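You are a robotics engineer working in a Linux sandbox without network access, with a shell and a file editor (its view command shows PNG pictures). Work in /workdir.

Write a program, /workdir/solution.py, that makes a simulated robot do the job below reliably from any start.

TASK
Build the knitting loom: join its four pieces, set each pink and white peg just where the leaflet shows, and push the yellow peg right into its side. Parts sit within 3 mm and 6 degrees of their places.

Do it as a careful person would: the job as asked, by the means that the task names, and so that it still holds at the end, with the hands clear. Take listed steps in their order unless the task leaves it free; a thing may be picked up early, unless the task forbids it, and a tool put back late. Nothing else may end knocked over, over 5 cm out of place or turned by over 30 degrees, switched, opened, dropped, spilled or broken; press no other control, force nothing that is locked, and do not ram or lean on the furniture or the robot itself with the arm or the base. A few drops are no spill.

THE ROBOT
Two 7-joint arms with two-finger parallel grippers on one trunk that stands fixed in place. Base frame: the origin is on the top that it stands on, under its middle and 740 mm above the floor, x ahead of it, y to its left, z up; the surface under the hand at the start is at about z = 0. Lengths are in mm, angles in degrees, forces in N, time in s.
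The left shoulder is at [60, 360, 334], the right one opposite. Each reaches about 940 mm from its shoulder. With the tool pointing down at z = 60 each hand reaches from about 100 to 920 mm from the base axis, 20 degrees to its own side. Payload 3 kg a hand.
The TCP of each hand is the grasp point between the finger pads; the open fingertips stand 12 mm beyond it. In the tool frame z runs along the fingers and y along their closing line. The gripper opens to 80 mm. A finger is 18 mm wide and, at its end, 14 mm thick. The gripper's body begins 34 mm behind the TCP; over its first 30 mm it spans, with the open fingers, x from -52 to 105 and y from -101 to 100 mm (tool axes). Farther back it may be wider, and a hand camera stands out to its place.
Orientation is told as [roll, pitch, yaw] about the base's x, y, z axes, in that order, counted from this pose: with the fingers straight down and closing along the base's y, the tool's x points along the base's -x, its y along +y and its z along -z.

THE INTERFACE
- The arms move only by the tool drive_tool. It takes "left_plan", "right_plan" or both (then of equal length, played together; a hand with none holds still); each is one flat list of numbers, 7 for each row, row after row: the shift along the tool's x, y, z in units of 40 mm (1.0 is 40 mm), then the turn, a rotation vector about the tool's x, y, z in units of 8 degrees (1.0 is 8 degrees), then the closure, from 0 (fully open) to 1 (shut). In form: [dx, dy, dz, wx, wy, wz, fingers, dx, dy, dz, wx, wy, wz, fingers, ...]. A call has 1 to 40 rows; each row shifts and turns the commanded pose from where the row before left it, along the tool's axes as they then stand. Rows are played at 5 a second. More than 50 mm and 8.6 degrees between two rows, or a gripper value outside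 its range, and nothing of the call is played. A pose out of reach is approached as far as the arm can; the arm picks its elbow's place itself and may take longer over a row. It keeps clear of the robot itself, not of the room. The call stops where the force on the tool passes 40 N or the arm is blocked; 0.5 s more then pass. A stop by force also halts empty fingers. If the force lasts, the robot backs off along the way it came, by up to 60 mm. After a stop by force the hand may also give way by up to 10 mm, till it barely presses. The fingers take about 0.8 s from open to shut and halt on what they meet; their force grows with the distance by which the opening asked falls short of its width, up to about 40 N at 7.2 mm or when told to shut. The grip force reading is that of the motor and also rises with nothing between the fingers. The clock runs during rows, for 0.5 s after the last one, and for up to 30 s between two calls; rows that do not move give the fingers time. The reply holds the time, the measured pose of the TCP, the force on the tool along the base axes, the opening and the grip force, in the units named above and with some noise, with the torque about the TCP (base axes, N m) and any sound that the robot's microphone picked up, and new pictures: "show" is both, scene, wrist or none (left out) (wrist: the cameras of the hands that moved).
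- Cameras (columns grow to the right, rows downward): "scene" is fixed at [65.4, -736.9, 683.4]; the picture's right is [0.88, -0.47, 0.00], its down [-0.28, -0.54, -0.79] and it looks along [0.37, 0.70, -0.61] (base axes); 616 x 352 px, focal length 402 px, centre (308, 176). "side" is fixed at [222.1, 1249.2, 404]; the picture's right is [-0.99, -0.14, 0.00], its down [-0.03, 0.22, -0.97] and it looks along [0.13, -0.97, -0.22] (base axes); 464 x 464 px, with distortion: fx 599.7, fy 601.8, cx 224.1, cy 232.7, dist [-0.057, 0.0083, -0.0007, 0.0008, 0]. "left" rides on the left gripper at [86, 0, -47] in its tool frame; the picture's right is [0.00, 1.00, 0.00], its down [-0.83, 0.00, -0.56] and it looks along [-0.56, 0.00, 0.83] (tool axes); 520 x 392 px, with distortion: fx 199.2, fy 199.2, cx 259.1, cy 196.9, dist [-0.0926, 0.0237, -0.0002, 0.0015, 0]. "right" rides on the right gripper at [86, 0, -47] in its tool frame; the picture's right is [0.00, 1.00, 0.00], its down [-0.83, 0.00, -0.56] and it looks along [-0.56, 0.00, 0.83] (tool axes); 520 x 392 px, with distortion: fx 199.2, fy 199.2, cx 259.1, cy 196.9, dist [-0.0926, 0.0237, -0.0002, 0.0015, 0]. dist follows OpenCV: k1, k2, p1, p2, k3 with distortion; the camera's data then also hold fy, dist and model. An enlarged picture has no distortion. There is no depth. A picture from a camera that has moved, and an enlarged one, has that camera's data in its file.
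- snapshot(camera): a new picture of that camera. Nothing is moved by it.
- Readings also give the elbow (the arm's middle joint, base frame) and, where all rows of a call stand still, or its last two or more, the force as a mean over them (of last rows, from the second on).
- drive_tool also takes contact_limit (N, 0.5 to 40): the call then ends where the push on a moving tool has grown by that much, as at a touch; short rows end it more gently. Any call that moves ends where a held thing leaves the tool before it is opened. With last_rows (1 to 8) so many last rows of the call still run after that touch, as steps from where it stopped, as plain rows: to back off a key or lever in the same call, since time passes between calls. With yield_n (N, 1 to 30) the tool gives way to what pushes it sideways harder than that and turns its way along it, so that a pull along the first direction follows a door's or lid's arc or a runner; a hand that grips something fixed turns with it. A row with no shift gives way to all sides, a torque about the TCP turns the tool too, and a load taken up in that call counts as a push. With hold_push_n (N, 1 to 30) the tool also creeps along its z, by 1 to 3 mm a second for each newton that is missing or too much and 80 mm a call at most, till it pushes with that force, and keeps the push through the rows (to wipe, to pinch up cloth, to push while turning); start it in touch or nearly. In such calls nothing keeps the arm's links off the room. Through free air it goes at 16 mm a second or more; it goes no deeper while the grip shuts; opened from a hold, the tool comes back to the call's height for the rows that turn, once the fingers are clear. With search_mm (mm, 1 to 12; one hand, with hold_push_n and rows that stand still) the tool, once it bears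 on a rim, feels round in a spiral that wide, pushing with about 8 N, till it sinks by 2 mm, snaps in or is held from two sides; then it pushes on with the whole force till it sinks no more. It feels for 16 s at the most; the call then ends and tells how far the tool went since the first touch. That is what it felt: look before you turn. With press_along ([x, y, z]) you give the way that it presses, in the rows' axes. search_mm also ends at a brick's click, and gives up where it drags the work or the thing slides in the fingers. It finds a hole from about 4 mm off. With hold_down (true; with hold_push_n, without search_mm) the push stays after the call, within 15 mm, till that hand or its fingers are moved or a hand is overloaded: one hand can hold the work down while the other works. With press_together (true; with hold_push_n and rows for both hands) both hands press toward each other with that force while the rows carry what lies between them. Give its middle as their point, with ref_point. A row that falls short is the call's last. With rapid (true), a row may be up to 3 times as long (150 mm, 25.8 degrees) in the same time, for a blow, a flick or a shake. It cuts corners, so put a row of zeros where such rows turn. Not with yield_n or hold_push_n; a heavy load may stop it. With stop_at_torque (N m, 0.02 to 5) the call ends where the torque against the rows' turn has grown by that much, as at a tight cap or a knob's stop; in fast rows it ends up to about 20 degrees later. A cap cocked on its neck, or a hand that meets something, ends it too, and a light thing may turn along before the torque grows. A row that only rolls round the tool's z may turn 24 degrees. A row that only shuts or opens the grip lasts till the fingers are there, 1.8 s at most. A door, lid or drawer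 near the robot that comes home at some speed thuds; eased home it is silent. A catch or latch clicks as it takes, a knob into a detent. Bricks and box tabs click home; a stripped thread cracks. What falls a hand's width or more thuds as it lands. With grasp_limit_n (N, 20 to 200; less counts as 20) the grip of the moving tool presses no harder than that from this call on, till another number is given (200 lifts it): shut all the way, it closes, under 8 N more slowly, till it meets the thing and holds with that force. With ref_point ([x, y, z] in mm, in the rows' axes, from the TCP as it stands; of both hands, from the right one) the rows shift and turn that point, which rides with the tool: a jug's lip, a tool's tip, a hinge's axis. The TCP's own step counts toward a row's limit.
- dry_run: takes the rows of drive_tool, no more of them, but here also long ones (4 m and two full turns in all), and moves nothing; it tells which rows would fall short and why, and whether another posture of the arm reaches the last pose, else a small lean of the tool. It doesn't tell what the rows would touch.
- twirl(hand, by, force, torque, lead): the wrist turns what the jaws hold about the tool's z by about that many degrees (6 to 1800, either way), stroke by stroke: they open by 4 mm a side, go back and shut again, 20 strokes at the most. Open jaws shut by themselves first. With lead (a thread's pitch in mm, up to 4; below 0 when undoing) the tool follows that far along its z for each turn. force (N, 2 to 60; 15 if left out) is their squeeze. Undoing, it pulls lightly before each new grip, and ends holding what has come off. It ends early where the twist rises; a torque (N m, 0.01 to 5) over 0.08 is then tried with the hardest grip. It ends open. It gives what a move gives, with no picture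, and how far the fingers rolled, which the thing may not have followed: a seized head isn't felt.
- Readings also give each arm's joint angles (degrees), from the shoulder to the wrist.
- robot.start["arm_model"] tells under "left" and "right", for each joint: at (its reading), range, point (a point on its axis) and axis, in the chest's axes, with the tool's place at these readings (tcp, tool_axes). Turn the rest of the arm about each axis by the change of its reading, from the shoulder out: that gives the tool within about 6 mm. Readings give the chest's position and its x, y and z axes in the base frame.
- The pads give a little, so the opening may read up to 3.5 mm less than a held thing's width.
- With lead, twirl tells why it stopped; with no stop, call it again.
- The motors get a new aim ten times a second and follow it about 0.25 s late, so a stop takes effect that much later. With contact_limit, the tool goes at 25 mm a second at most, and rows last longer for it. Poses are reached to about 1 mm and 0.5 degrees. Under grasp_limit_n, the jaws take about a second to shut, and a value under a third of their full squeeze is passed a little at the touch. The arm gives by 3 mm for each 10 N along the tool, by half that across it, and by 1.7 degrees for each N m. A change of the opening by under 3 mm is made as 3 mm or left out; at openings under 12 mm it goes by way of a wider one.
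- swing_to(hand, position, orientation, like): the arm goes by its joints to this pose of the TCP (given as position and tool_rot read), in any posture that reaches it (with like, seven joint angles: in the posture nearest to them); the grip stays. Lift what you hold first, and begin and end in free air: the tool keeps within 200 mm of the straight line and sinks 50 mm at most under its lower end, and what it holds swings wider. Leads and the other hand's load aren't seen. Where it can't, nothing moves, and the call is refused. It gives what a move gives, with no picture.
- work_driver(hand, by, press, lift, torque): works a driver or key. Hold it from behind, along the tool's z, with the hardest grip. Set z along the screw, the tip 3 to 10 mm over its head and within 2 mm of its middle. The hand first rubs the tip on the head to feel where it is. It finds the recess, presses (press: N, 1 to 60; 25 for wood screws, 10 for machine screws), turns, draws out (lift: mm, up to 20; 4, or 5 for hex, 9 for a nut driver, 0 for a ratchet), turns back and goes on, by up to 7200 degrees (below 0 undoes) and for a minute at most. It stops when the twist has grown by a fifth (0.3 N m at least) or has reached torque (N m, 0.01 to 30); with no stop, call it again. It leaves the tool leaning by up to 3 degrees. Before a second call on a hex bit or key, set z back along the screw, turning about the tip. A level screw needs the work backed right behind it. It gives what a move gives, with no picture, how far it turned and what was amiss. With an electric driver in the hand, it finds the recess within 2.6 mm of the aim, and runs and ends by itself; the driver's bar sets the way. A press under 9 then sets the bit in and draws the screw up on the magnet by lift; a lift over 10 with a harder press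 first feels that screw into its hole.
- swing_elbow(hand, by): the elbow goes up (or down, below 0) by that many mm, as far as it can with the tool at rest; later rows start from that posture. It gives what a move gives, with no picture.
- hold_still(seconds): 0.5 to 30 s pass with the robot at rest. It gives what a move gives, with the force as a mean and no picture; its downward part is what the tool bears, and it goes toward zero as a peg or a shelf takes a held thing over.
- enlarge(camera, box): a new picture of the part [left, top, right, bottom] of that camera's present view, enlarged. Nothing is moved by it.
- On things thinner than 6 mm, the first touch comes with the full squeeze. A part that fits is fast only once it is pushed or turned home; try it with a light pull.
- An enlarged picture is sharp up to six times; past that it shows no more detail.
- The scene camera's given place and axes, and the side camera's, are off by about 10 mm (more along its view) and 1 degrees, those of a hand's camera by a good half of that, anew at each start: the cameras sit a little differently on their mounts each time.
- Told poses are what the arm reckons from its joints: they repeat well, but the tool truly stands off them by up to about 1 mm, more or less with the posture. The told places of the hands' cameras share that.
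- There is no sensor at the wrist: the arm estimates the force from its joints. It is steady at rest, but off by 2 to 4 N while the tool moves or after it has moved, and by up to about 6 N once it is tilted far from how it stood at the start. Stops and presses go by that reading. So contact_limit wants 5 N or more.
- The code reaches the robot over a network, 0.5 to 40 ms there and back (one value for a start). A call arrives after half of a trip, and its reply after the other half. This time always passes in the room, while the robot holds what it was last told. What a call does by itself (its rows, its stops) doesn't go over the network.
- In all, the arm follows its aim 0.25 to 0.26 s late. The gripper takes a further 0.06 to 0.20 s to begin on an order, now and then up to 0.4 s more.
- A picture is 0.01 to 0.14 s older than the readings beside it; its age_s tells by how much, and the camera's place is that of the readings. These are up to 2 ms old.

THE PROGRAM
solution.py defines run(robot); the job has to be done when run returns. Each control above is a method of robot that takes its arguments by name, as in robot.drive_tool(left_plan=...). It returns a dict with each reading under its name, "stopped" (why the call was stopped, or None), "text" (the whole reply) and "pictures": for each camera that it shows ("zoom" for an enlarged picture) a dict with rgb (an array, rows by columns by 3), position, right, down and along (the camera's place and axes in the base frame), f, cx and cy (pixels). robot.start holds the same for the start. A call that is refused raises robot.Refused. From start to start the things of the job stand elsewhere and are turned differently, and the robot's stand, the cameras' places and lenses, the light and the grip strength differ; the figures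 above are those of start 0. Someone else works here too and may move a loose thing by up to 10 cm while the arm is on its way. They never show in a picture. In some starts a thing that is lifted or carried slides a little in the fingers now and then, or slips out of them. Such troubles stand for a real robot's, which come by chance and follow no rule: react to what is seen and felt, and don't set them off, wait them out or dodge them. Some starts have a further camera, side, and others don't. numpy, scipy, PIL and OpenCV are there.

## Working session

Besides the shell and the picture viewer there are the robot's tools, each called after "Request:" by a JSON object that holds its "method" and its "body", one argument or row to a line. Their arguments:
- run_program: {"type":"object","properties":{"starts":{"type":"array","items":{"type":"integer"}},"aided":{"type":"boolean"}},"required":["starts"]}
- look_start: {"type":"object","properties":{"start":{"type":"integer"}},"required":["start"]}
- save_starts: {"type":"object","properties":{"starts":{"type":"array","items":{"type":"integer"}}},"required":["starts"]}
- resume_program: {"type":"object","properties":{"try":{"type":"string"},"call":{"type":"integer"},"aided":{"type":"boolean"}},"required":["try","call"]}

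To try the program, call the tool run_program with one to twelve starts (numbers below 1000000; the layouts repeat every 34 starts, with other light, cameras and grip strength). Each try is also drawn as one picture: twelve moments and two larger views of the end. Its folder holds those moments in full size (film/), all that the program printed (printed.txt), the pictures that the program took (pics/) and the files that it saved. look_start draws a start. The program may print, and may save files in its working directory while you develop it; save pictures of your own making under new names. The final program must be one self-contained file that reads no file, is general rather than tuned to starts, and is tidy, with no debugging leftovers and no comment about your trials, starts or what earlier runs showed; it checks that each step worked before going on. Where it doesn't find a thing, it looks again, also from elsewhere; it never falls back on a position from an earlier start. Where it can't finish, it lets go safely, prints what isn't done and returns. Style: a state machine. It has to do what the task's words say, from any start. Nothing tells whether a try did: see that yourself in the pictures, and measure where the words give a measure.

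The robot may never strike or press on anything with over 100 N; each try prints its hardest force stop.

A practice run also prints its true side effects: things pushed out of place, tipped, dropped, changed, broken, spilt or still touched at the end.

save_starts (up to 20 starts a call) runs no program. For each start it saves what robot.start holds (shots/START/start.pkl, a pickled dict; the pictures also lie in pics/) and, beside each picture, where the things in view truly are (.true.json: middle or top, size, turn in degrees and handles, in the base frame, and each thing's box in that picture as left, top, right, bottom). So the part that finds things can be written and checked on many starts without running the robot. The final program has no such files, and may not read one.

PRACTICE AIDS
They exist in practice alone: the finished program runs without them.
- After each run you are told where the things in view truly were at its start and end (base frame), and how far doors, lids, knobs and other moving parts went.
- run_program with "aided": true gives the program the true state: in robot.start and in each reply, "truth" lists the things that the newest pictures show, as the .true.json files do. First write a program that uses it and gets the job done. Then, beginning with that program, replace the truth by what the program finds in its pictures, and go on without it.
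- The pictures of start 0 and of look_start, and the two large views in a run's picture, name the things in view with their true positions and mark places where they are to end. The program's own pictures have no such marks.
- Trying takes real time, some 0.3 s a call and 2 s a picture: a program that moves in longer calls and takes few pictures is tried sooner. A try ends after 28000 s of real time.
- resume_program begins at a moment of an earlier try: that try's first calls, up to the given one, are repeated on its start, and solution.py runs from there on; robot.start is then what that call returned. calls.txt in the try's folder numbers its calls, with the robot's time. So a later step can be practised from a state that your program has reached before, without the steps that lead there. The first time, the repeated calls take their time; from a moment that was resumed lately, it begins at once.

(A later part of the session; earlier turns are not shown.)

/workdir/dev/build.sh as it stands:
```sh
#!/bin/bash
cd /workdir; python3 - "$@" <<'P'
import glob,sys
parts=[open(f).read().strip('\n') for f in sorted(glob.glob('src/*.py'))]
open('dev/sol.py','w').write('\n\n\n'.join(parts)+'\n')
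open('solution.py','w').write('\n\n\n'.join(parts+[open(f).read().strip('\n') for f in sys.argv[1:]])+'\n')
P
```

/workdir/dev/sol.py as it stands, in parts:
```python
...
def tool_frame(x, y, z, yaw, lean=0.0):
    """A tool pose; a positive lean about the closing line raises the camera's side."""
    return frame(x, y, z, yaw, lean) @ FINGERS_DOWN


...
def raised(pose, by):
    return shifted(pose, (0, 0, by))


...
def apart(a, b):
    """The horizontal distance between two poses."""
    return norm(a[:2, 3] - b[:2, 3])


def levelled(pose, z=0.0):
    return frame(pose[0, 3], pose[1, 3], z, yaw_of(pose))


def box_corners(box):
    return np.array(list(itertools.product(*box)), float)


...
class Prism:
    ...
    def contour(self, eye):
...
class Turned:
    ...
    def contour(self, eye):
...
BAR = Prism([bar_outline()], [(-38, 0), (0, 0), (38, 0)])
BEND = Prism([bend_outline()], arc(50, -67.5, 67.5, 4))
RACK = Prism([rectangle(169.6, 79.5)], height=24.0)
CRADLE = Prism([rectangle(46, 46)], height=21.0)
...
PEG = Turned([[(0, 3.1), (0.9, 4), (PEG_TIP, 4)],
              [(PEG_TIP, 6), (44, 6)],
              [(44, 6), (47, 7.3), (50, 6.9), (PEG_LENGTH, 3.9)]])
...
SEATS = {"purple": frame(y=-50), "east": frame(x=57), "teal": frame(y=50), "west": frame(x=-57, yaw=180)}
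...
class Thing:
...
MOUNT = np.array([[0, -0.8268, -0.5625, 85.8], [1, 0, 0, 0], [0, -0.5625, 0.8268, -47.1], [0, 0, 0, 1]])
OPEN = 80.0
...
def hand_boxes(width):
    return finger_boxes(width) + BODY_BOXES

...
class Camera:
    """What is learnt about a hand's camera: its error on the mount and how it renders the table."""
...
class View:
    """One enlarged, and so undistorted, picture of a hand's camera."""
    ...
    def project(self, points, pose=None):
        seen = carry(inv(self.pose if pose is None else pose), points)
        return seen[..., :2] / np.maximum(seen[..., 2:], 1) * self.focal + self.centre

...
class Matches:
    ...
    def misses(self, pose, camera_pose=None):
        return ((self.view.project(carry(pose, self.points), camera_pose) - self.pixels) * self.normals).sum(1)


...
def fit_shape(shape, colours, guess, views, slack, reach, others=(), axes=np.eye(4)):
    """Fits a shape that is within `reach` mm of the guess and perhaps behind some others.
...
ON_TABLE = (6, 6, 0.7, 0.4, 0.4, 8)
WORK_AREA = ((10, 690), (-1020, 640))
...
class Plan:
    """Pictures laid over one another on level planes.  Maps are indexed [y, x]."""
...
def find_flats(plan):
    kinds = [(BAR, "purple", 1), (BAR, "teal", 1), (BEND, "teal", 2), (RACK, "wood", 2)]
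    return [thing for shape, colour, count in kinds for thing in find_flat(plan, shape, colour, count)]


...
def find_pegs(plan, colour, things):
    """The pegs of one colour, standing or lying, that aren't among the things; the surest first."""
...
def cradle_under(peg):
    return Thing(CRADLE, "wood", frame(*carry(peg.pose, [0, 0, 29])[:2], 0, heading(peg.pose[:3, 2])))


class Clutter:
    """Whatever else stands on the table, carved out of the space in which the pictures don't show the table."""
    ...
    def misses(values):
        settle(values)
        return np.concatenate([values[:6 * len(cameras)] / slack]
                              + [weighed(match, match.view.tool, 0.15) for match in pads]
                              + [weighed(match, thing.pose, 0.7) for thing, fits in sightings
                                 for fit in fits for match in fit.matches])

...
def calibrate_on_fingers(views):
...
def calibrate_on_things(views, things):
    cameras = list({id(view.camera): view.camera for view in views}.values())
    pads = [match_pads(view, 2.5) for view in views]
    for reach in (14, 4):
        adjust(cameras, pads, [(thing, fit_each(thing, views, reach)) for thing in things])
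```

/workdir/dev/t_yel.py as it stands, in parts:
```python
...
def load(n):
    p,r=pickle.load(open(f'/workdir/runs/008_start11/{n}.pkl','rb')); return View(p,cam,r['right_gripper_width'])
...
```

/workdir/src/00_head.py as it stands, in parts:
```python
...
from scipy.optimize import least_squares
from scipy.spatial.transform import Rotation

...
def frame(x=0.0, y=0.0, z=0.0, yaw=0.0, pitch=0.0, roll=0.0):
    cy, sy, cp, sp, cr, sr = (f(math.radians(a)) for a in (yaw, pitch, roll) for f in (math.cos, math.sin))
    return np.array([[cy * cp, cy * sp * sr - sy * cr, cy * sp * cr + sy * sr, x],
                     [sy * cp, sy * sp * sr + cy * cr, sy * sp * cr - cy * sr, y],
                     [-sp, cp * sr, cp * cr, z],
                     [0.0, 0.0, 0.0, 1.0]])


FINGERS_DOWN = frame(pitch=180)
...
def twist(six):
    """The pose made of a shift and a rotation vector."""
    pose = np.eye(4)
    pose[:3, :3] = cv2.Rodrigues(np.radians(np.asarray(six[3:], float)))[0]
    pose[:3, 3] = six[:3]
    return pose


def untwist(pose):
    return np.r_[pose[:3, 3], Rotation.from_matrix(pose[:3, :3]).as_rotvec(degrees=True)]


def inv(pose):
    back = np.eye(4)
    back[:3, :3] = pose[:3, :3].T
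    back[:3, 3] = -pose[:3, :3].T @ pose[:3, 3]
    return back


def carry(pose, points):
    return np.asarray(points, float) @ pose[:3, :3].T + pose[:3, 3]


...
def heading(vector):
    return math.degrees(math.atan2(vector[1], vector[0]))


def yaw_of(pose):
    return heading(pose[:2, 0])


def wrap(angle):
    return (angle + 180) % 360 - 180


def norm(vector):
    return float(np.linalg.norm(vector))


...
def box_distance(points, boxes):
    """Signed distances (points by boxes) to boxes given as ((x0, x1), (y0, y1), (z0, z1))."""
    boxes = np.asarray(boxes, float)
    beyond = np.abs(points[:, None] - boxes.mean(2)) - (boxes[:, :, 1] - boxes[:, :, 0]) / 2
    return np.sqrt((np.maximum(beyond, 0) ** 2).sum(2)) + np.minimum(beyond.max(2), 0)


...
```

View /workdir/pics/m.png

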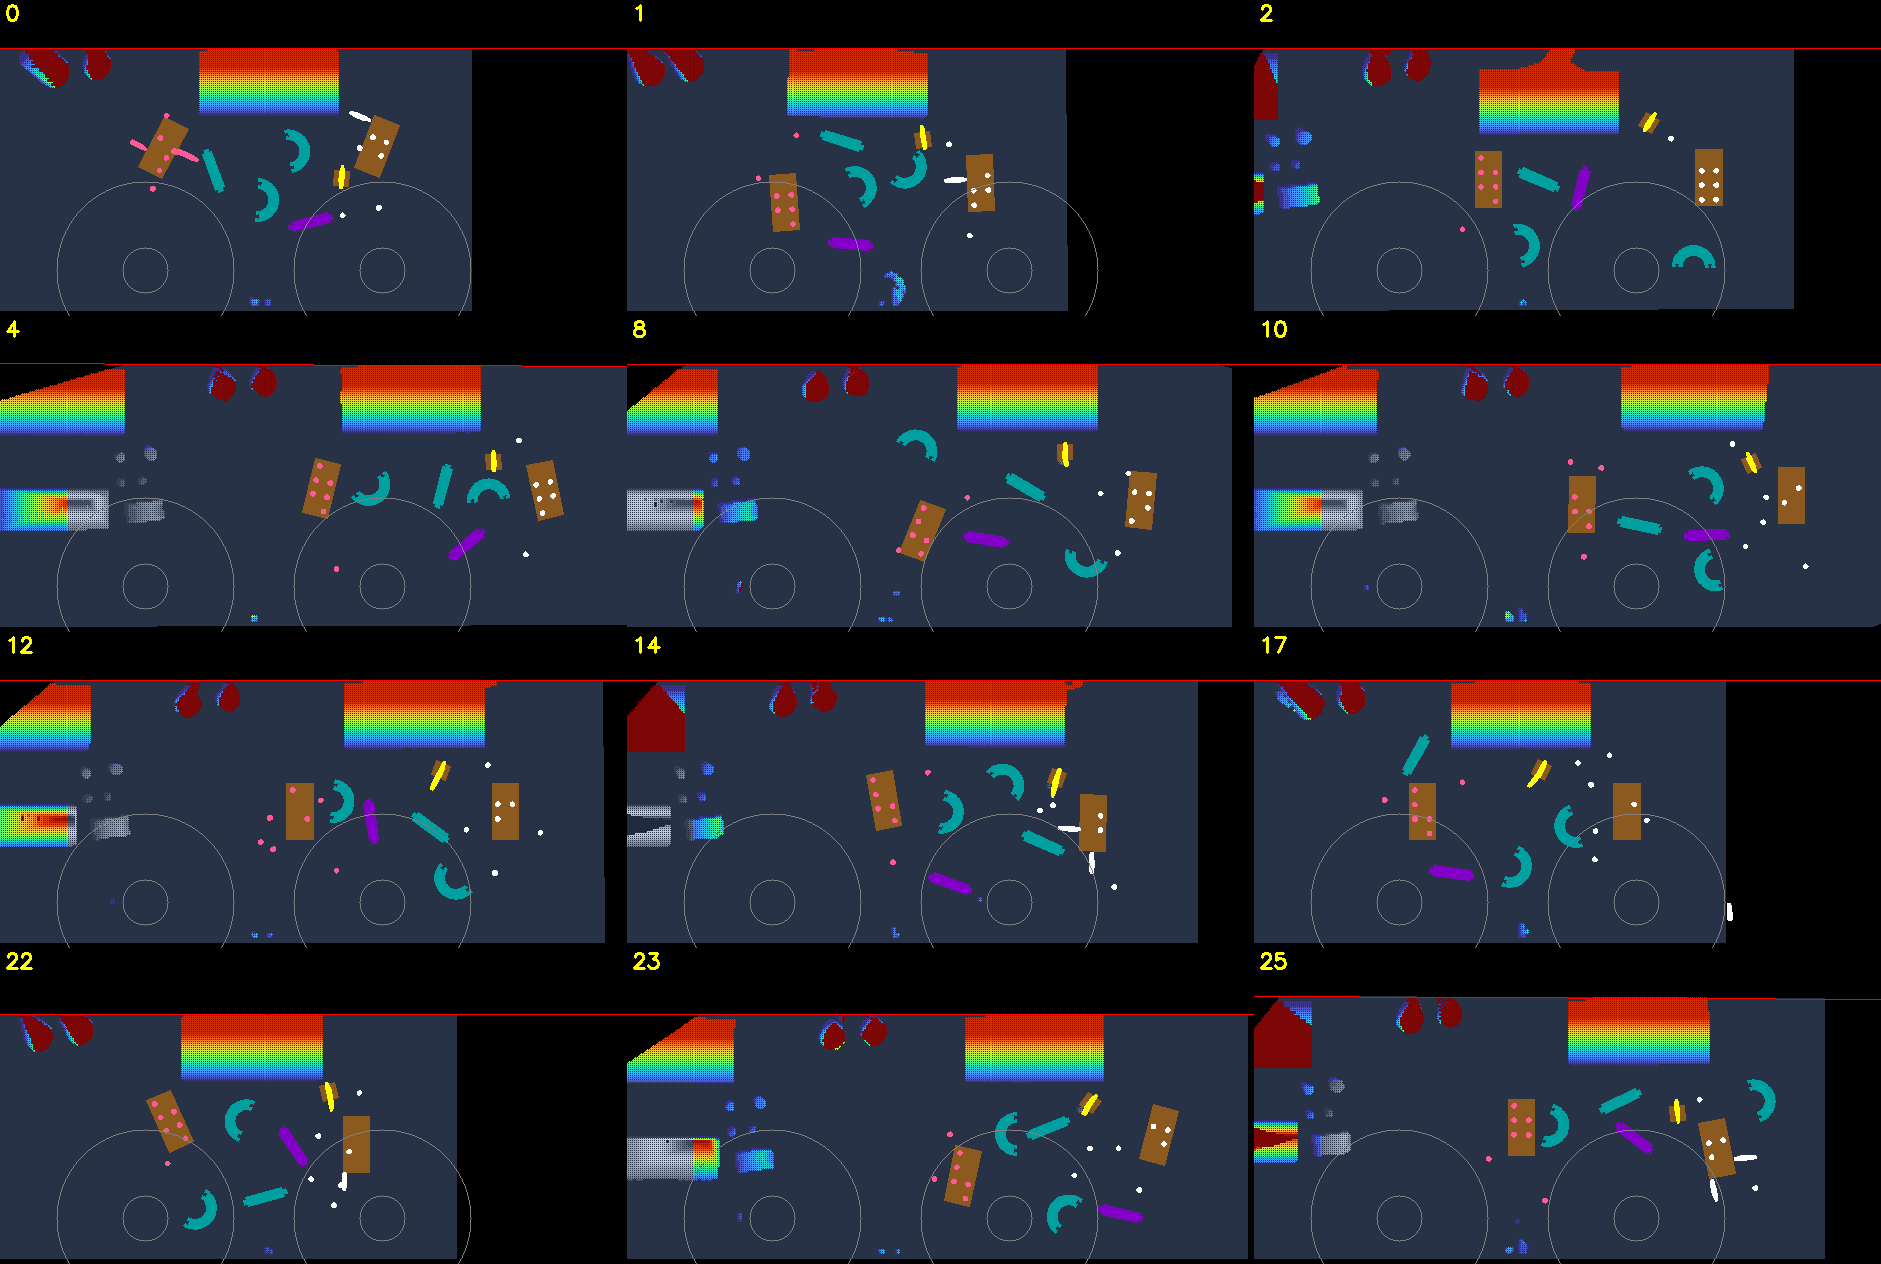

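```bash
cd /workdir; cat runs/010_start4/solution.py | tail -40; python3 - <<'P'
import pickle
d=pickle.load(open('shots/4/start.pkl','rb'))
print([k for k in d]); print({k:v for k,v in d['pictures']['right'].items() if k!='rgb'}); print(d['arm_model']['right'])
import glob,json
for f in sorted(glob.glob('runs/010_start4/pics/*.json'))[5:9]: print(f,open(f).read()[:400])
print([k for k in pickle.load(open('runs/010_start4/sv_right25.pkl','rb'))[1]])
P
```

```text
    def say(s,h,t=''):
        l=s.last; print(t,l['clock'],h,l[h+'_position'],l[h+'_tool_rot'],'F',l[h+'_wrist_force'],'w',l[h+'_gripper_width'],l[h+'_grasp_force'],'stop',l['stopped'],l.get('sound',''))
    def grip(s,h,w,**kw):
        s.g[h]=1-w/80
        s.last=s.r.drive_tool(**{h+'_plan':[0,0,0,0,0,0,s.g[h]]},**kw); s.say(h,'grip'); return s.last
    def keep(s,name,pic):
        cv2.imwrite(name+'.png',pic['rgb'][:,:,::-1]); pickle.dump((pic,{k:v for k,v in s.last.items() if k!='pictures'}),open(name+'.pkl','wb')); return pic
    def snap(s,name,c): return s.keep(name,s.r.snapshot(camera=c)['pictures'][c])
    def zoom(s,name,c,box): return s.keep(name,s.r.enlarge(camera=c,box=[float(b) for b in box])['pictures']['zoom'])
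    def look_at(s,h,pt,dist,R):
        al=R@np.array([-.5624,0,.8268]); cam=np.array(pt)-al*dist
        return cam-R@np.array([86,0,-47.]),R
def proj(pic,P):
    P=np.atleast_2d(P)-pic['position']; z=P@pic['along']; x=P@pic['right']/z; y=P@pic['down']/z
    if 'dist' in pic:
        k1,k2,p1,p2,k3=pic['dist']; r=x*x+y*y; k=1+k1*r+k2*r*r+k3*r**3
        x,y=x*k+2*p1*x*y+p2*(r+2*x*x),y*k+p1*(r+2*y*y)+2*p2*x*y
    return np.c_[pic['cx']+pic['f']*x,pic['cy']+pic.get('fy',pic['f'])*y]
def run(robot):
    g=Rig(robot)
    def go(h,az,r=320,z=470,pitch=25):
        sg=1 if h=='right' else -1
        R=ori(0,pitch,sg*az); a=np.radians(sg*az)
        cam=np.array([60+r*np.cos(a),-sg*360+r*np.sin(a),z])
        try: g.last=robot.swing_to(hand=h,position=[float(x) for x in cam-R@[85.8,0,-47.3]],orientation=[0,pitch,sg*az],like=[az,0,0,110,0,100,0])
        except robot.Refused as e: print('REF',h,az,e)
        if g.last['stopped']: print(g.last['stopped'])
    def shoot(h,az):
        pics=[robot.snapshot(camera=h)['pictures'][h]]
        for b in ([30,0,270,181],[250,0,490,181],[30,160,270,341],[250,160,490,341]):
            pics.append(robot.enlarge(camera=h,box=b)['pictures']['zoom'])
        for p in pics: p['rgb']=None
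        pickle.dump((pics,{k:v for k,v in g.last.items() if k!='pictures'}),open(f'sv_{h}{az}.pkl','wb'))
    for h in ('left','right'):
        p,R=g.pose(h); b=np.array([60,360 if h=='left' else -360]); q=b+(p[:2]-b)/np.linalg.norm(p[:2]-b)*400
        g.last=robot.drive_tool(**{h+'_plan':[float(x) for r in g.rows(h,[([p[0],p[1],380],R),([*q,380],R)]) for x in r]})
    go('left',-45)
    for az in (-80,-45,-10,25,60): go('right',az); shoot('right',az)
    go('right',-45)
    for az in (-45,-10,25,60): go('left',az); shoot('left',az)
['stopped', 'text', 'clock', 'left_position', 'left_tool_rot', 'left_wrist_force', 'left_wrist_torque', 'left_gripper_width', 'left_grasp_force', 'left_joint angles', 'left_elbow', 'right_position', 'right_tool_rot', 'right_wrist_force', 'right_wrist_torque', 'right_gripper_width', 'right_grasp_force', 'right_joint angles', 'right_elbow', 'chest position', 'chest axes', 'pictures', 'arm_model']
{'position': array([ -17.7, -780.2,  398.1]), 'right': array([1.3e-03, 1.0e+00, 8.0e-04]), 'down': array([ 0.826 , -0.0015,  0.5636]), 'along': array([ 5.636e-01, -1.000e-04, -8.260e-01]), 'f': 199.2, 'cx': 259.1, 'cy': 196.9, 'fy': 199.2, 'dist': array([-0.0926,  0.0237, -0.0002,  0.0015,  0.    ]), 'model': 'radial', 'age_s': 0.036}
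{'at': [-87.59, -23.16, -1.24, 139.8, -0.45, 63.38, -88.46], 'range': [[-164.0, 164.0], [-99.0, 99.0], [-164.0, 164.0], [6.0, 174.0], [-164.0, 164.0], [-33.0, 179.0], [-209.0, 119.0]], 'point': [[60.0, -360.0, 0.0], [60.0, -360.0, 0.0], [54.8, -235.8, 290.6], [56.2, -311.6, 323.0], [65.4, -691.8, 224.6], [65.4, -691.8, 224.6], [67.9, -779.7, 117.5]], 'axis': [[0.0, 0.0, 1.0], [0.9991, 0.0421, 0.0], [-0.0166, 0.393, 0.9194], [0.9997, 0.0222, 0.0085], [0.0237, -0.8935, -0.4484], [0.9997, 0.0257, 0.0015], [0.0015, 0.0003, -1.0]], 'slides': [False, False, False, False, False, False, False], 'tcp': [68.0, -779.7, 17.5], 'tool_axes': [[-1.0, 0.0011, -0.0015], [0.0011, 1.0, 0.0003], [0.0015, 0.0003, -1.0]]}
runs/010_start4/pics/007_zoom.json {"position": [116.2, -676.4, 469.7], "right": [0.9852, 0.1713, -0.0007], "down": [0.1694, -0.9731, 0.1564], "along": [0.0261, -0.1541, -0.9877], "f": 390.3, "cx": 497.1, "cy": 422.6, "age_s": 0.05}
runs/010_start4/pics/008_zoom.json {"position": [116.2, -676.4, 469.7], "right": [0.9852, 0.1715, -0.0005], "down": [0.1695, -0.9731, 0.1564], "along": [0.0263, -0.1541, -0.9877], "f": 392.0, "cx": 21.9, "cy": 422.8, "age_s": 0.046}
runs/010_start4/pics/009_zoom.json {"position": [116.1, -676.4, 469.7], "right": [0.9852, 0.1716, -0.0004], "down": [0.1696, -0.9731, 0.1563], "along": [0.0264, -0.154, -0.9877], "f": 391.2, "cx": 497.4, "cy": 79.6, "age_s": 0.043}
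runs/010_start4/pics/010_zoom.json {"position": [116.1, -676.4, 469.7], "right": [0.9852, 0.1717, -0.0003], "down": [0.1697, -0.973, 0.1563], "along": [0.0266, -0.154, -0.9877], "f": 394.3, "cx": 20.3, "cy": 79.5, "age_s": 0.039}
['stopped', 'text', 'clock', 'left_position', 'left_tool_rot', 'left_wrist_force', 'left_wrist_torque', 'left_gripper_width', 'left_grasp_force', 'left_joint angles', 'left_elbow', 'right_position', 'right_tool_rot', 'right_wrist_force', 'right_wrist_torque', 'right_gripper_width', 'right_grasp_force', 'right_joint angles', 'right_elbow', 'chest position', 'chest axes']
```

```bash
cd /workdir; cat > src/40_arms.py <<'E'
# ---------------------------------------------------------------- moving the arms

class Trouble(Exception):
    """A step did not go as it should."""


class Rig:
    """The robot's controls, its latest readings and its two arms."""

    def __init__(self, robot):
        self.robot = robot
        self.readings = dict(robot.start)
        self.arms = [Arm(self, "right", -1), Arm(self, "left", 1)]

    def call(self, control, **arguments):
        try:
            reply = getattr(self.robot, control)(**arguments)
        except self.robot.Refused as refusal:
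            raise Trouble(f"{control} was refused: {refusal}") from None
        if control != "dry_run":
            self.readings.update(reply)
        return reply


class Arm:
    """One arm with its hand and camera.

    A stance is a tool pose told from the arm's base: bearing, radius, height, yaw from the bearing, pitch, roll.
    """
    SHOULDER_HEIGHT = 334.0
    TILES = ([30, 0, 270, 181], [250, 0, 490, 181], [30, 160, 270, 341], [250, 160, 490, 341])

    def __init__(self, rig, name, side):
        self.rig = rig
        self.name = name
        self.side = side
        self.base = np.add(rig.readings["arm_model"][name]["point"][0], rig.readings["chest position"]) * [1, 1, 0]
        self.lens = {key: rig.readings["pictures"][name].get(key) for key in ("f", "cx", "cy", "dist")}
        self.camera = Camera()
        self.closure = 0.0

    def reading(self, name):
        return np.array(self.rig.readings[f"{self.name}_{name}"], float)

    @property
    def pose(self):
        roll, pitch, yaw = self.reading("tool_rot")
        return frame(*self.reading("position"), yaw, pitch, roll) @ FINGERS_DOWN

    @property
    def width(self):
        return float(self.reading("gripper_width"))

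    @property
    def force(self):
        return self.reading("wrist_force")

    @property
    def other(self):
        return next(arm for arm in self.rig.arms if arm is not self)

    def stance(self, pose):
        offset = pose[:3, 3] - self.base
        turn = (pose @ FINGERS_DOWN)[:3, :3]
        yaw = wrap(yaw_of(turn) - heading(offset) + 45 * self.side) - 45 * self.side
        return np.array([heading(offset), norm(offset[:2]), offset[2], yaw,
                         -math.degrees(math.asin(turn[2, 0])), heading(turn[2, :0:-1])])

    def pose_at(self, stance):
        bearing, radius, z, yaw, pitch, roll = stance
        place = carry(frame(*self.base, bearing), [radius, 0, z])
        return frame(*place, bearing + yaw, pitch, roll) @ FINGERS_DOWN

    def spare_reach(self, pose):
        """How far the pose is from the limits of the elbow, in mm, and of the wrist's roll, in degrees."""
        bearing, _, _, yaw, _, _ = self.stance(pose)
        sideways = np.cross([0, 0, 1], frame(yaw=bearing)[:3, 0])
        outward = np.cross(pose[:3, 2], sideways)
        wrist = pose[:3, 3] - 207 * pose[:3, 2] - 88 * outward / norm(outward)
        span = norm(wrist - self.base - [0, 0, self.SHOULDER_HEIGHT])
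        return min(span - 216, 700 - span, 105 - self.side * yaw, 195 + self.side * yaw)

    def balls(self, with_hand):
        """Balls that cover the base and the upper arm, and perhaps the rest of the arm."""
        joints = [self.base, self.base + [0, 0, self.SHOULDER_HEIGHT], self.reading("elbow")]
        if with_hand:
            joints += list(carry(self.pose, [[0, 0, -260], [0, 0, -60]]))
        return np.array([[*(self.base - [85, 0, 0]), 108]]
                        + [[*point, 85] for a, b in zip(joints, joints[1:]) for point in np.linspace(a, b, 7)])

    def rows(self, poses, step=40.0, turn=8.0):
        """Rows along straight lines from the present pose through the poses; None stands for a row of rest."""
        here, rows = self.pose, []
        for pose in poses:
            six = np.zeros(6) if pose is None else untwist(inv(here) @ pose)
            count = max(1, math.ceil(norm(six[:3]) / step), math.ceil(norm(six[3:]) / turn))
            shift, spin = six[:3] / count, six[3:] / count
            for _ in range(count):
                rows.append([*(shift / 40), *(spin / 8), self.closure])
                shift = shift @ twist([0, 0, 0, *spin])[:3, :3]
            here = here if pose is None else pose
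        return rows

    def play(self, rows, **options):
        """Plays rows; tells why they were stopped, or None."""
        for first in range(0, len(rows), 40):
            plan = {f"{self.name}_plan": [float(value) for row in rows[first:first + 40] for value in row]}
            stopped = self.rig.call("drive_tool", **plan, **options)["stopped"]
            if stopped:
                return stopped
        return None

    def try_move(self, *poses, step=40.0, turn=8.0, **options):
        return self.play(self.rows(poses, step, turn), **options)

    def move(self, *poses, **options):
        """Moves through the poses and makes sure that the hand arrives."""
        stopped = self.try_move(*poses, **options)
        miss = untwist(inv(self.pose) @ next(pose for pose in poses[::-1] if pose is not None))
        if stopped or norm(miss[:3]) > 8 or norm(miss[3:]) > 4:
            raise Trouble(f"the {self.name} hand did not arrive: {stopped or 'out of reach'}")

    def can_follow(self, poses):
        """Whether the robot says that the hand can go through these poses from where it is."""
        rows = self.rows(poses, math.inf, math.inf)
        reply = self.rig.call("dry_run", **{f"{self.name}_plan": [float(value) for row in rows for value in row]})
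        return not any("fall short" in key for key in reply)

    def grip(self, width, **options):
        self.closure = 1 - width / OPEN
        self.try_move(None, **options)

    def perch(self, bearing):
        """Swings the camera high over the table, into a relaxed posture; the bearing counts toward the middle."""
        yaw = -self.side * bearing
        tool = self.pose_at([yaw, 320, 470, 0, 25, 0]) @ frame(*-MOUNT[:3, 3])
        stopped = self.rig.call("swing_to", hand=self.name, position=tool[:3, 3].tolist(), orientation=[0, 25, yaw],
                                like=[bearing, 0, 0, 110, 0, 100, 0])["stopped"]
        if stopped:
            raise Trouble(f"the {self.name} arm was stopped: {stopped}")

    def picture(self, box):
        reply = self.rig.call("enlarge", camera=self.name, box=[float(edge) for edge in box])
        return View(reply["pictures"]["zoom"], self.camera, self.width,
                    np.vstack([self.balls(False), self.other.balls(True)]))

    def tiles(self):
        return [self.picture(box) for box in self.TILES]

    def look(self, points):
        """An enlarged picture that shows these points as far as the camera does."""
        seen = carry(inv(self.pose @ MOUNT @ self.camera.error), points)
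        rays = np.clip(seen[:, :2] / np.maximum(seen[:, 2:], 10), -1.5, 1.5)
        squares = (rays ** 2).sum(1, keepdims=True)
        k1, k2 = (0, 0) if self.lens["dist"] is None else self.lens["dist"][:2]
        pixels = [self.lens["cx"], self.lens["cy"]] + self.lens["f"] * rays * (1 + k1 * squares + k2 * squares ** 2)
        size = np.array([520.0, 392.0])
        low, high = np.clip(pixels.min(0) - 6, 0, size), np.clip(pixels.max(0) + 6, 0, size)
        half = size / 2 * np.clip(((high - low) / size).max(), 1 / 6, 0.95)
        middle = np.clip((low + high) / 2, half, size - half)
        return self.picture(np.r_[middle - half, middle + half])
E
cat > src/50_world.py <<'E'
# ---------------------------------------------------------------- keeping clear

WRIST_BOX = ((-55, 55), (-55, 55), (-300, -150))
TRUNK_BALLS = np.array([[-5, 0, z, 70] for z in range(0, 701, 35)], float)
TRAVEL_HEIGHTS = (140, 210, 300)


class Room:
    """The obstacles at one moment, and the questions that a plan asks about them."""

    def __init__(self, clutter, things, arms):
        self.wall = clutter.wall
        fixed = [clutter.balls, TRUNK_BALLS] + [arm.balls(False)[:8] for arm in arms]
        self.balls = np.vstack(fixed + [thing.balls() for thing in things])
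        self.tree = cKDTree(self.balls[:, :3])
        self.large = np.flatnonzero(self.balls[:, 3] > 20)

    def gap(self, pose, boxes, limit=30.0):
        """The least distance, up to the limit, from boxes at this pose to an obstacle."""
        boxes = np.asarray(boxes, float)
        middles, radii = carry(pose, boxes.mean(2)), np.linalg.norm(np.ptp(boxes, axis=2), axis=1) / 2
        near = np.unique(np.concatenate([self.large, *self.tree.query_ball_point(middles, radii + limit + 8)]))
        balls = self.balls[near.astype(int)]
        distances = box_distance(carry(inv(pose), balls[:, :3]), boxes) - balls[:, 3:]
        to_wall = self.wall[2] - middles[:, :2] @ self.wall[:2] - np.ptp(boxes, axis=2) @ np.abs(
            self.wall[:2] @ pose[:2, :3]) / 2
        return min(limit, distances.min(), to_wall.min() - 10)

    def hand_gap(self, pose, width, limit=30.0):
        boxes = np.array(hand_boxes(width) + [WRIST_BOX], float)
        lowest = carry(pose, boxes.mean(2))[:, 2] - np.ptp(boxes, axis=2) @ np.abs(pose[2, :3]) / 2
        return -1.0 if lowest[:6].min() < 0.5 or lowest[6:].min() < 6 else self.gap(pose, boxes, limit)

    def route(self, arm, start, goal, width, load=None):
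        """Poses that lead up, round the arm's base and down to the goal; None if there is no clear way.

        A load is a shape and its pose in the hand.
        """
        first, last = arm.stance(start), arm.stance(goal)
        for height, radius in itertools.product(TRAVEL_HEIGHTS, (None, 400, 335)):
            high = [np.r_[stance[:2], max(stance[2], height), stance[3:]] for stance in (first, last)]
            corners = high if radius is None else [high[0], *(np.r_[s[0], radius, s[2:]] for s in high), high[1]]
            way = [arm.pose_at(corners[0])]
            for a, b in zip(corners, corners[1:]):
                span = np.abs(b - a) * [math.radians(max(a[1], b[1])) / 110, 1 / 110, 1 / 110, 1 / 24, 1 / 24, 1 / 24]
                count = math.ceil(max(span.max(), abs(b[0] - a[0] + b[3] - a[3]) / 24, 1e-3))
                way += [arm.pose_at(stance) for stance in np.linspace(a, b, count + 1)[1:]]
            if all(arm.spare_reach(pose) > 0 for pose in way) and all(
                    self.hand_gap(pose, width, 20) >= 20
                    and (load is None or self.gap(pose @ load[1], [load[0].box], 15) >= 15) for pose in way[1:-1]):
                return [way[0], None, *way[1:], None, goal]
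        return None
E
sed -i 's/^from scipy.spatial.transform import Rotation/from scipy.spatial import cKDTree\nfrom scipy.spatial.transform import Rotation/' src/00_head.py
cat > dev/x1.py <<'E'
import pickle, os, time
def dump(name, rig, things, clutter):
    pickle.dump(([(a.camera.error, a.camera.table, a.closure, a.base, a.lens) for a in rig.arms],
                 [(t.colour, [BAR,BEND,RACK,PEG,CRADLE].index(t.shape), t.pose, t.fixed) for t in things], clutter.__dict__, {k: rig.readings[k] for k in ('arm_model',)}), open(name, 'wb'))
def run(robot):
    print(os.getcwd(), os.path.exists('/workdir/dev/cal4.pkl'), __name__)
    rig = Rig(robot)
    for arm in rig.arms:
        s = arm.stance(arm.pose); s[2] = 380; up = arm.pose_at(s); s[1] = 400
        arm.move(up, arm.pose_at(s))
    right, left = rig.arms
    left.perch(-45); views = []
    for arm, bs in ((right, (-80,-45,-10,25,60)), (left, (-45,-10,25,60))):
        for b in bs:
            arm.perch(b); views += arm.tiles()
        arm.perch(-45)
    t=time.time()
    calibrate_on_fingers(views); plan = Plan(views, WORK_AREA); things = find_flats(plan); calibrate_on_things(views, things); things = find_flats(plan)
    for c in ('pink','white','yellow'): things += find_pegs(plan, c, things)[:7]
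    things.append(cradle_under(things[-1])); clutter = Clutter(views, things)
    print(len(things), time.time()-t, rig.readings['clock'])
    dump('state.pkl', rig, things, clutter)
    right.grip(80); print(rig.readings['clock'])
E
bash dev/build.sh dev/x1.py; python3 -c "import solution"
```

```text
(no output)
```

Request:
{"method": "run_program", "body": {
  "starts": [4]
}}

```text
start 4: the program ran to its end; ended at 51 s after 51 calls; force stops 0; side effects: none; picture: runs/011_start4/film.png
truly, at the start (base frame, mm): knitting loom bar middle [187.0, -614.0, 11.0], turned 130.0 degrees; knitting loom bar middle [365.0, -541.0, 11.0], turned -15.0 degrees; knitting loom bend middle [345.0, -335.0, 11.0], turned -142.0 degrees; knitting loom bend middle [354.0, -676.0, 11.0], turned 7.0 degrees; loom peg middle [114.0, -220.0, 26.0], turned 128.0 degrees; loom peg middle [288.0, -180.0, 36.0], turned -103.0 degrees; loom peg middle [341.0, -147.0, 36.0], turned -103.0 degrees; loom peg middle [330.0, -190.0, 36.0], turned -103.0 degrees; loom peg middle [383.0, -157.0, 36.0], turned -103.0 degrees; loom peg middle [373.0, -200.0, 36.0], turned -103.0 degrees; loom peg middle [426.0, -168.0, 36.0], turned -103.0 degrees; loom peg middle [283.0, -843.0, 36.0], turned -78.0 degrees; loom peg middle [159.0, -793.0, 26.0], turned -92.0 degrees; loom peg middle [326.0, -834.0, 36.0], turned -78.0 degrees; loom peg middle [336.0, -877.0, 36.0], turned -78.0 degrees; loom peg middle [369.0, -825.0, 36.0], turned -78.0 degrees
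truly, at the end (base frame, mm): knitting loom bar middle [187.0, -614.0, 11.0], turned 130.0 degrees; knitting loom bar middle [365.0, -541.0, 11.0], turned -15.0 degrees; knitting loom bend middle [345.0, -335.0, 11.0], turned -142.0 degrees; knitting loom bend middle [354.0, -676.0, 11.0], turned 7.0 degrees; loom peg middle [114.0, -220.0, 26.0], turned 128.0 degrees; loom peg middle [288.0, -180.0, 36.0], turned -103.0 degrees; loom peg middle [341.0, -147.0, 36.0], turned -103.0 degrees; loom peg middle [330.0, -190.0, 36.0], turned -103.0 degrees; loom peg middle [383.0, -157.0, 36.0], turned -103.0 degrees; loom peg middle [373.0, -200.0, 36.0], turned -103.0 degrees; loom peg middle [426.0, -168.0, 36.0], turned -103.0 degrees; loom peg middle [283.0, -843.0, 36.0], turned -78.0 degrees; loom peg middle [159.0, -793.0, 26.0], turned -92.0 degrees; loom peg middle [326.0, -834.0, 36.0], turned -78.0 degrees; loom peg middle [336.0, -877.0, 36.0], turned -78.0 degrees; loom peg middle [369.0, -825.0, 36.0], turned -78.0 degrees
/workdir/runs/011_start4 True <run_path>
23 20.136350631713867 29.8
50.6
```

```bash
cd /workdir
cat > dev/h.py <<'E'
import pickle, os, time
np.set_printoptions(precision=2, suppress=True, linewidth=200)
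SH = [BAR,BEND,RACK,PEG,CRADLE]
class W: pass
def dump(name, w):
    pickle.dump(([(a.camera.error, a.camera.table, a.closure, a.base, a.lens) for a in w.rig.arms],
                 [(t.colour, SH.index(t.shape), t.pose, t.fixed) for t in w.things], w.clutter.__dict__, {k: w.rig.readings[k] for k in ('arm_model',)}, w.extra), open(name, 'wb'))
def load(robot, name):
    d = pickle.load(open('/workdir/runs/'+name, 'rb')); w = W()
    start = dict(robot.start); start.update(d[3]); start['pictures'] = {'right': d[0][0][4], 'left': d[0][1][4]}
    class R: pass
    r = R(); r.start = start
    w.rig = Rig(r); w.rig.robot = robot
    for a, v in zip(w.rig.arms, d[0]): a.camera.error, a.camera.table, a.closure, a.base, a.lens = v
    w.things = [Thing(SH[k], c, p, f) for c, k, p, f in d[1]]
    w.clutter = Clutter.__new__(Clutter); w.clutter.__dict__ = d[2]; w.extra = d[4] if len(d) > 4 else {}
    return w
def room(w, *without): return Room(w.clutter, [t for t in w.things if t not in without], w.rig.arms)
def p4(p): return np.r_[p[:3,3], yaw_of(p)]
def say(arm, t=''):
    r = arm.rig.readings; n = arm.name
    print(t, r['clock'], r[n+'_position'], r[n+'_tool_rot'], 'F', r[n+'_wrist_force'], 'T', r[n+'_wrist_torque'], 'w', r[n+'_gripper_width'], r[n+'_grasp_force'], r['stopped'] or '', r.get('sound') or '')
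NS = [0]
def show(name, view, fits, sc=1.5):
    im = cv2.resize(view.rgb[..., ::-1], None, fx=sc, fy=sc, interpolation=cv2.INTER_CUBIC)
    for shape, f in fits:
        c = shape.contour(carry(inv(f.pose), view.eye))
        for u in view.project(carry(f.pose, c.points)): cv2.circle(im, tuple(int(x) for x in np.clip(((u+.5)*sc-.5)*16,-1e6,1e6)), 10, (0,0,255), -1, cv2.LINE_AA, 4)
        for m in f.matches:
            if m.view is view:
                for u, e in zip(m.pixels, m.misses(f.pose)):
                    if abs(e) < .9: cv2.circle(im, tuple(int(x) for x in ((u+.5)*sc-.5)*16), 12, (0,255,0), -1, cv2.LINE_AA, 4)
    NS[0] += 1; cv2.imwrite(f'd{NS[0]:03d}_{name}.png', im)
    pickle.dump((dict(rgb=view.rgb, f=view.focal, cx=view.centre[0]+.5, cy=view.centre[1]+.5, right=view.told[:3,0], down=view.told[:3,1], along=view.told[:3,2], position=view.told[:3,3]), view.camera.error, view.camera.table, view.width, [(SH.index(s) if s in SH else -1, f.pose) for s, f in fits]), open(f'd{NS[0]:03d}_{name}.pkl', 'wb'))
def travel(w, arm, goal, load=None, without=()):
    way = room(w, *without).route(arm, arm.pose, goal, arm.width, load)
    assert way, 'no route'
    arm.move(*way)
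def pick(w, arm, thing, grasp, width, high=75):
    arm.grip(width)
    travel(w, arm, raised(thing.pose @ grasp, high))
    v = arm.look(carry(thing.pose, thing.shape.bounds))
    f = fit_shape(thing.shape, [thing.colour], thing.pose, [v], ON_TABLE, 6, [t for t in w.things if t is not thing and apart(t.pose, thing.pose) < 200]); show('pick', v, [(thing.shape, f)])
    print('refit', untwist(inv(thing.pose) @ f.pose), f.quality); thing.pose = f.pose if thing.shape is PEG else levelled(f.pose)
    arm.move(arm.pose @ inv(v.tool) @ thing.pose @ grasp, step=20); say(arm, 'down')
    arm.grip(0); say(arm, 'shut')
    return inv(arm.pose) @ thing.pose
E
cat > dev/x2.py <<'E'
def run(robot):
    w = load(robot, '011_start4/state.pkl'); arm = w.rig.arms[0]
    bar = w.things[1]; bend = max(w.things[2:4], key=lambda t: -t.pose[1,3])
    print(p4(bar.pose), p4(bend.pose))
    site = frame(380, -20, 0, 0)
    g = max([tool_frame(0, 0, 14, y) for y in (0,180)], key=lambda g: min(arm.spare_reach(bar.pose@g), 30) + 1e-3*arm.spare_reach(site@g)); print(arm.stance(bar.pose@g))
    held = pick(w, arm, bar, g, 50)
    goal = site @ frame(yaw=90+180*(arm.spare_reach(site@frame(yaw=90)@inv(held))<10))
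    travel(w, arm, raised(goal @ inv(held), 4), (BAR, held), [bar]); say(arm, 'above')
    v = arm.look(carry(arm.pose @ held, BAR.bounds)); f = fit_shape(BAR, ['teal'], v.tool @ held, [v], (2,.5,1,1,2,1), 4); show('held', v, [(BAR, f)]); print('in hand', untwist(inv(v.tool@held)@f.pose), f.quality)
    arm.move(raised(goal @ inv(held), 0), step=2); say(arm, 'down'); bar.pose = levelled(arm.pose @ held)
    arm.grip(50); arm.move(raised(arm.pose, 75))
    v = arm.look(carry(bar.pose, BAR.bounds)); f = fit_shape(BAR, ['teal'], bar.pose, [v], ON_TABLE, 6); show('laid', v, [(BAR, f)]); print('laid', untwist(inv(bar.pose)@f.pose), f.quality); bar.pose = levelled(f.pose)
    # all joins
    for end in (0, 180):
      for seat, sg in (('east', -1), ('west', 1)):
        goal = bar.pose @ frame(yaw=end) @ inv(SEATS['purple']) @ SEATS[seat]
        for phi in (25, 40, 55):
            g = frame(yaw=sg*phi) @ tool_frame(50, 0, 14, -sg*90)
            print(end, seat, phi, round(arm.spare_reach(bend.pose@g)), round(arm.spare_reach(goal@g)), round(room(w, bend).hand_gap(bend.pose@g, 50)), round(room(w, bend, bar).hand_gap(goal@g, 50)))
    dump('state.pkl', w)
E
bash dev/build.sh dev/h.py dev/x2.py
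```

```text
(no output)
```

Request:
{"method": "resume_program", "body": {
  "try": "011_start4",
  "call": 51
}}

```text
start 4: the program ran to its end; ended at 67 s after 11 calls; force stops 0; side effects: none; picture: runs/012_start4/film.png
truly, at the start (base frame, mm): knitting loom bar middle [187.0, -614.0, 11.0], turned 130.0 degrees; knitting loom bar middle [365.0, -541.0, 11.0], turned -15.0 degrees; knitting loom bend middle [345.0, -335.0, 11.0], turned -142.0 degrees; knitting loom bend middle [354.0, -676.0, 11.0], turned 7.0 degrees; loom peg middle [114.0, -220.0, 26.0], turned 128.0 degrees; loom peg middle [288.0, -180.0, 36.0], turned -103.0 degrees; loom peg middle [341.0, -147.0, 36.0], turned -103.0 degrees; loom peg middle [330.0, -190.0, 36.0], turned -103.0 degrees; loom peg middle [383.0, -157.0, 36.0], turned -103.0 degrees; loom peg middle [373.0, -200.0, 36.0], turned -103.0 degrees; loom peg middle [426.0, -168.0, 36.0], turned -103.0 degrees; loom peg middle [283.0, -843.0, 36.0], turned -78.0 degrees; loom peg middle [159.0, -793.0, 26.0], turned -92.0 degrees; loom peg middle [326.0, -834.0, 36.0], turned -78.0 degrees; loom peg middle [336.0, -877.0, 36.0], turned -78.0 degrees; loom peg middle [369.0, -825.0, 36.0], turned -78.0 degrees
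truly, at the end (base frame, mm): knitting loom bar middle [187.0, -614.0, 11.0], turned 130.0 degrees; knitting loom bar middle [379.0, -19.0, 11.0], turned 90.0 degrees; knitting loom bend middle [345.0, -335.0, 11.0], turned -142.0 degrees; knitting loom bend middle [354.0, -676.0, 11.0], turned 7.0 degrees; loom peg middle [114.0, -220.0, 26.0], turned 128.0 degrees; loom peg middle [288.0, -180.0, 36.0], turned -103.0 degrees; loom peg middle [341.0, -147.0, 36.0], turned -103.0 degrees; loom peg middle [330.0, -190.0, 36.0], turned -103.0 degrees; loom peg middle [383.0, -157.0, 36.0], turned -103.0 degrees; loom peg middle [373.0, -200.0, 36.0], turned -103.0 degrees; loom peg middle [426.0, -168.0, 36.0], turned -103.0 degrees; loom peg middle [283.0, -843.0, 36.0], turned -78.0 degrees; loom peg middle [159.0, -793.0, 26.0], turned -92.0 degrees; loom peg middle [326.0, -834.0, 36.0], turned -78.0 degrees; loom peg middle [336.0, -877.0, 36.0], turned -78.0 degrees; loom peg middle [369.0, -825.0, 36.0], turned -78.0 degrees
[ 363.96 -541.85    0.    165.04] [ 321.04 -681.17    0.      7.09]
[-30.88 354.29  14.    15.92  -0.     0.  ]
refit [ 0.18  0.11 -0.45 -0.03  0.04 -0.09] 0.9827586206896551
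down 56.6 [363.8, -542.5, 14.6] [-0.3, -0.2, -15.1] F [0.4, -2.1, 1.0] T [0.03, -0.02, 0.16] w 49.9 0.1  
shut 57.5 [363.8, -542.3, 14.2] [-0.4, -0.2, -15.1] F [-0.6, -2.3, 0.8] T [0.06, -0.18, 0.13] w 29.9 23.1  
above 63.6 [378.9, -19.5, 19.3] [-0.5, -0.5, 90.1] F [-0.5, -2.2, 0.2] T [0.11, -0.17, 0.15] w 29.9 22.8  
in hand [ 0.17  0.27 -0.25  0.1   0.15  0.  ] 0.906832298136646
down 64.8 [379.6, -20.5, 14.8] [-0.5, -0.4, 90.2] F [-0.8, -0.7, 1.3] T [-0.08, -0.18, 0.14] w 29.9 22.9  
laid [ 0.81  0.68 -0.63  0.07  0.08 -0.16] 0.9871244635193133
0 east 25 75 46 0 -13
0 east 40 89 29 11 -10
0 east 55 102 13 24 -13
0 west 25 91 78 30 30
0 west 40 106 93 30 30
0 west 55 113 108 30 30
180 east 25 75 96 0 30
180 east 40 89 110 11 30
180 east 55 102 124 24 30
180 west 25 91 29 30 -13
180 west 40 106 14 30 -13
180 west 55 113 -1 30 -7
```

```bash
cd /workdir; cat dev/mont.py; python3 dev/mont.py pics/m.png 3 0.8 runs/012_start4/d0*.png; cat runs/012_start4/calls.txt | tail -13
```

```text
import sys,cv2,numpy as np
out,nc,sc=sys.argv[1],int(sys.argv[2]),float(sys.argv[3])
ims=[cv2.imread(f) for f in sys.argv[4:]]
ims=[cv2.resize(i,None,fx=sc,fy=sc,interpolation=cv2.INTER_CUBIC if sc>1 else cv2.INTER_AREA) for i in ims]
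H=max(i.shape[0] for i in ims);W=max(i.shape[1] for i in ims)
M=np.zeros((H*((len(ims)+nc-1)//nc),W*nc,3),np.uint8)
for k,i in enumerate(ims):
    M[k//nc*H:k//nc*H+i.shape[0],k%nc*W:k%nc*W+i.shape[1]]=i
    cv2.putText(M,sys.argv[4+k].split('/')[-1][:-4],(k%nc*W+3,k//nc*H+12),0,0.4,(0,255,255),1)
cv2.imwrite(out,M)
50 29.8 s swing_to
51 50.6 s drive_tool
52 51.8 s drive_tool
53 55.1 s drive_tool
54 55.1 s enlarge
55 56.6 s drive_tool
56 57.5 s drive_tool
57 63.6 s drive_tool
58 63.6 s enlarge
59 64.8 s drive_tool
60 65.8 s drive_tool
61 66.7 s drive_tool
62 66.7 s enlarge
```

View /workdir/pics/m.png

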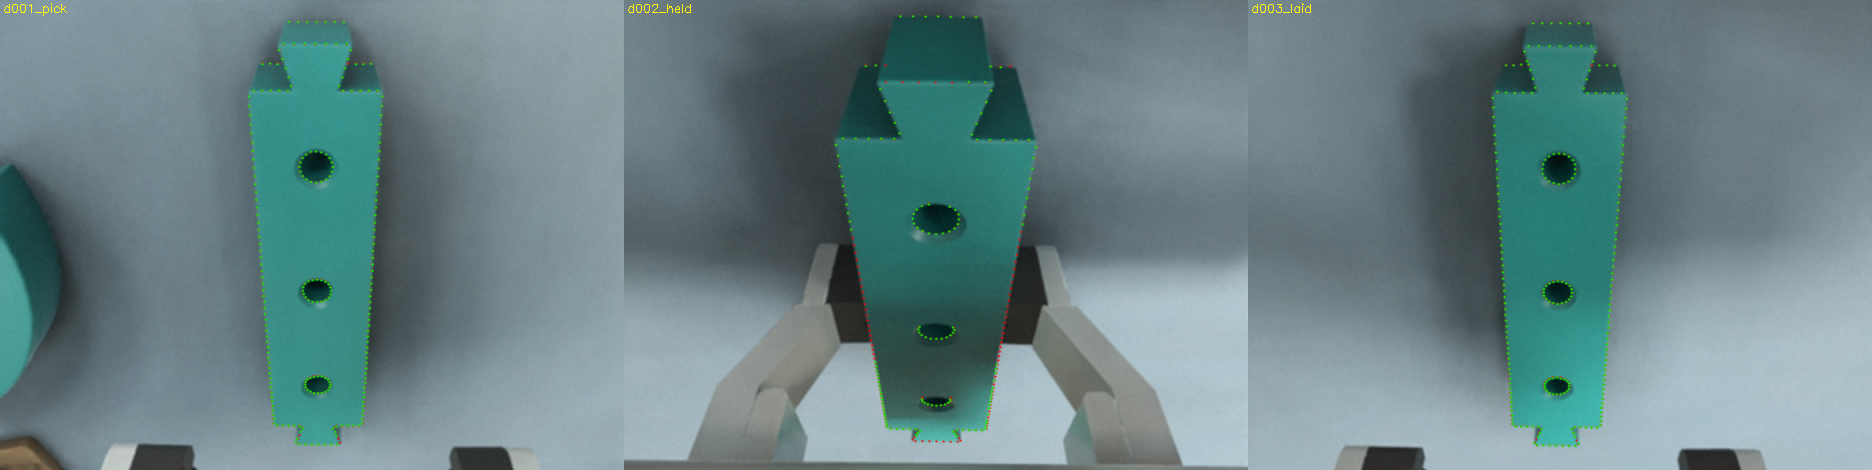

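```bash
cd /workdir; cat > dev/x3.py <<'E'
def measure(w, arm, bend, held, bar, rel, name, zoom=False):
    joint = carry(bar.pose, [-60, 0, 22])
    pts = np.vstack([carry(arm.pose @ held, [[0,65,22],[0,-65,22],[65,0,22]])[:0], carry(bar.pose, box_corners(((-90,-10),(-25,25),(0,48))))]) if zoom else np.vstack([carry(arm.pose @ held, BEND.bounds), carry(bar.pose, BAR.bounds)])
    v = arm.look(pts)
    fb = fit_shape(BEND, ['teal'], v.tool @ held, [v], (1.5,1.5,1,1,1,1.5), 1.5); bend.pose = fb.pose
    ft = fit_shape(BAR, ['teal'], bar.pose, [v], (3,3,.7,.4,.4,2), 1.5, [bend])
    show(name, v, [(BEND, fb), (BAR, ft)])
    jf = frame(-57, 0, 22)
    e = untwist(inv(ft.pose @ jf) @ fb.pose @ inv(rel) @ jf)
    print(name, 'err', e, 'q', round(fb.quality,2), round(ft.quality,2), 'inhand', untwist(inv(v.tool@held)@fb.pose), 'bar', untwist(inv(bar.pose)@ft.pose))
    return v, fb, ft
def run(robot):
    w = load(robot, '012_start4/state.pkl'); arm = w.rig.arms[0]
    bar = w.things[1]; bend = max(w.things[2:4], key=lambda t: -t.pose[1,3])
    rel = inv(SEATS['purple']) @ SEATS['west']; sg = 1; phi = 40
    g = frame(yaw=sg*phi) @ tool_frame(50, 0, 14, -sg*90)
    held = pick(w, arm, bend, g, 50)
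    travel(w, arm, raised(bar.pose @ rel @ inv(held), 28), (BEND, held), [bar, bend]); say(arm, 'above')
    for k, h in enumerate((25, 24, 24)):
        v, fb, ft = measure(w, arm, bend, held, bar, rel, 'wide')
        held = inv(v.tool) @ fb.pose; bar.pose = ft.pose
        measure(w, arm, bend, held, bar, rel, 'zoom', True)
        arm.move(arm.pose @ inv(v.tool) @ raised(bar.pose @ rel, h) @ inv(held), step=3); say(arm, 'corr')
    v, fb, ft = measure(w, arm, bend, held, bar, rel, 'wide')
    w.extra = dict(held=held); dump('state.pkl', w)
    for k in range(4):
        arm.try_move(raised(arm.pose, -2), step=1); say(arm, 'step')
        measure(w, arm, bend, held, bar, rel, 'step')
E
bash dev/build.sh dev/h.py dev/x3.py
```

```text
(no output)
```

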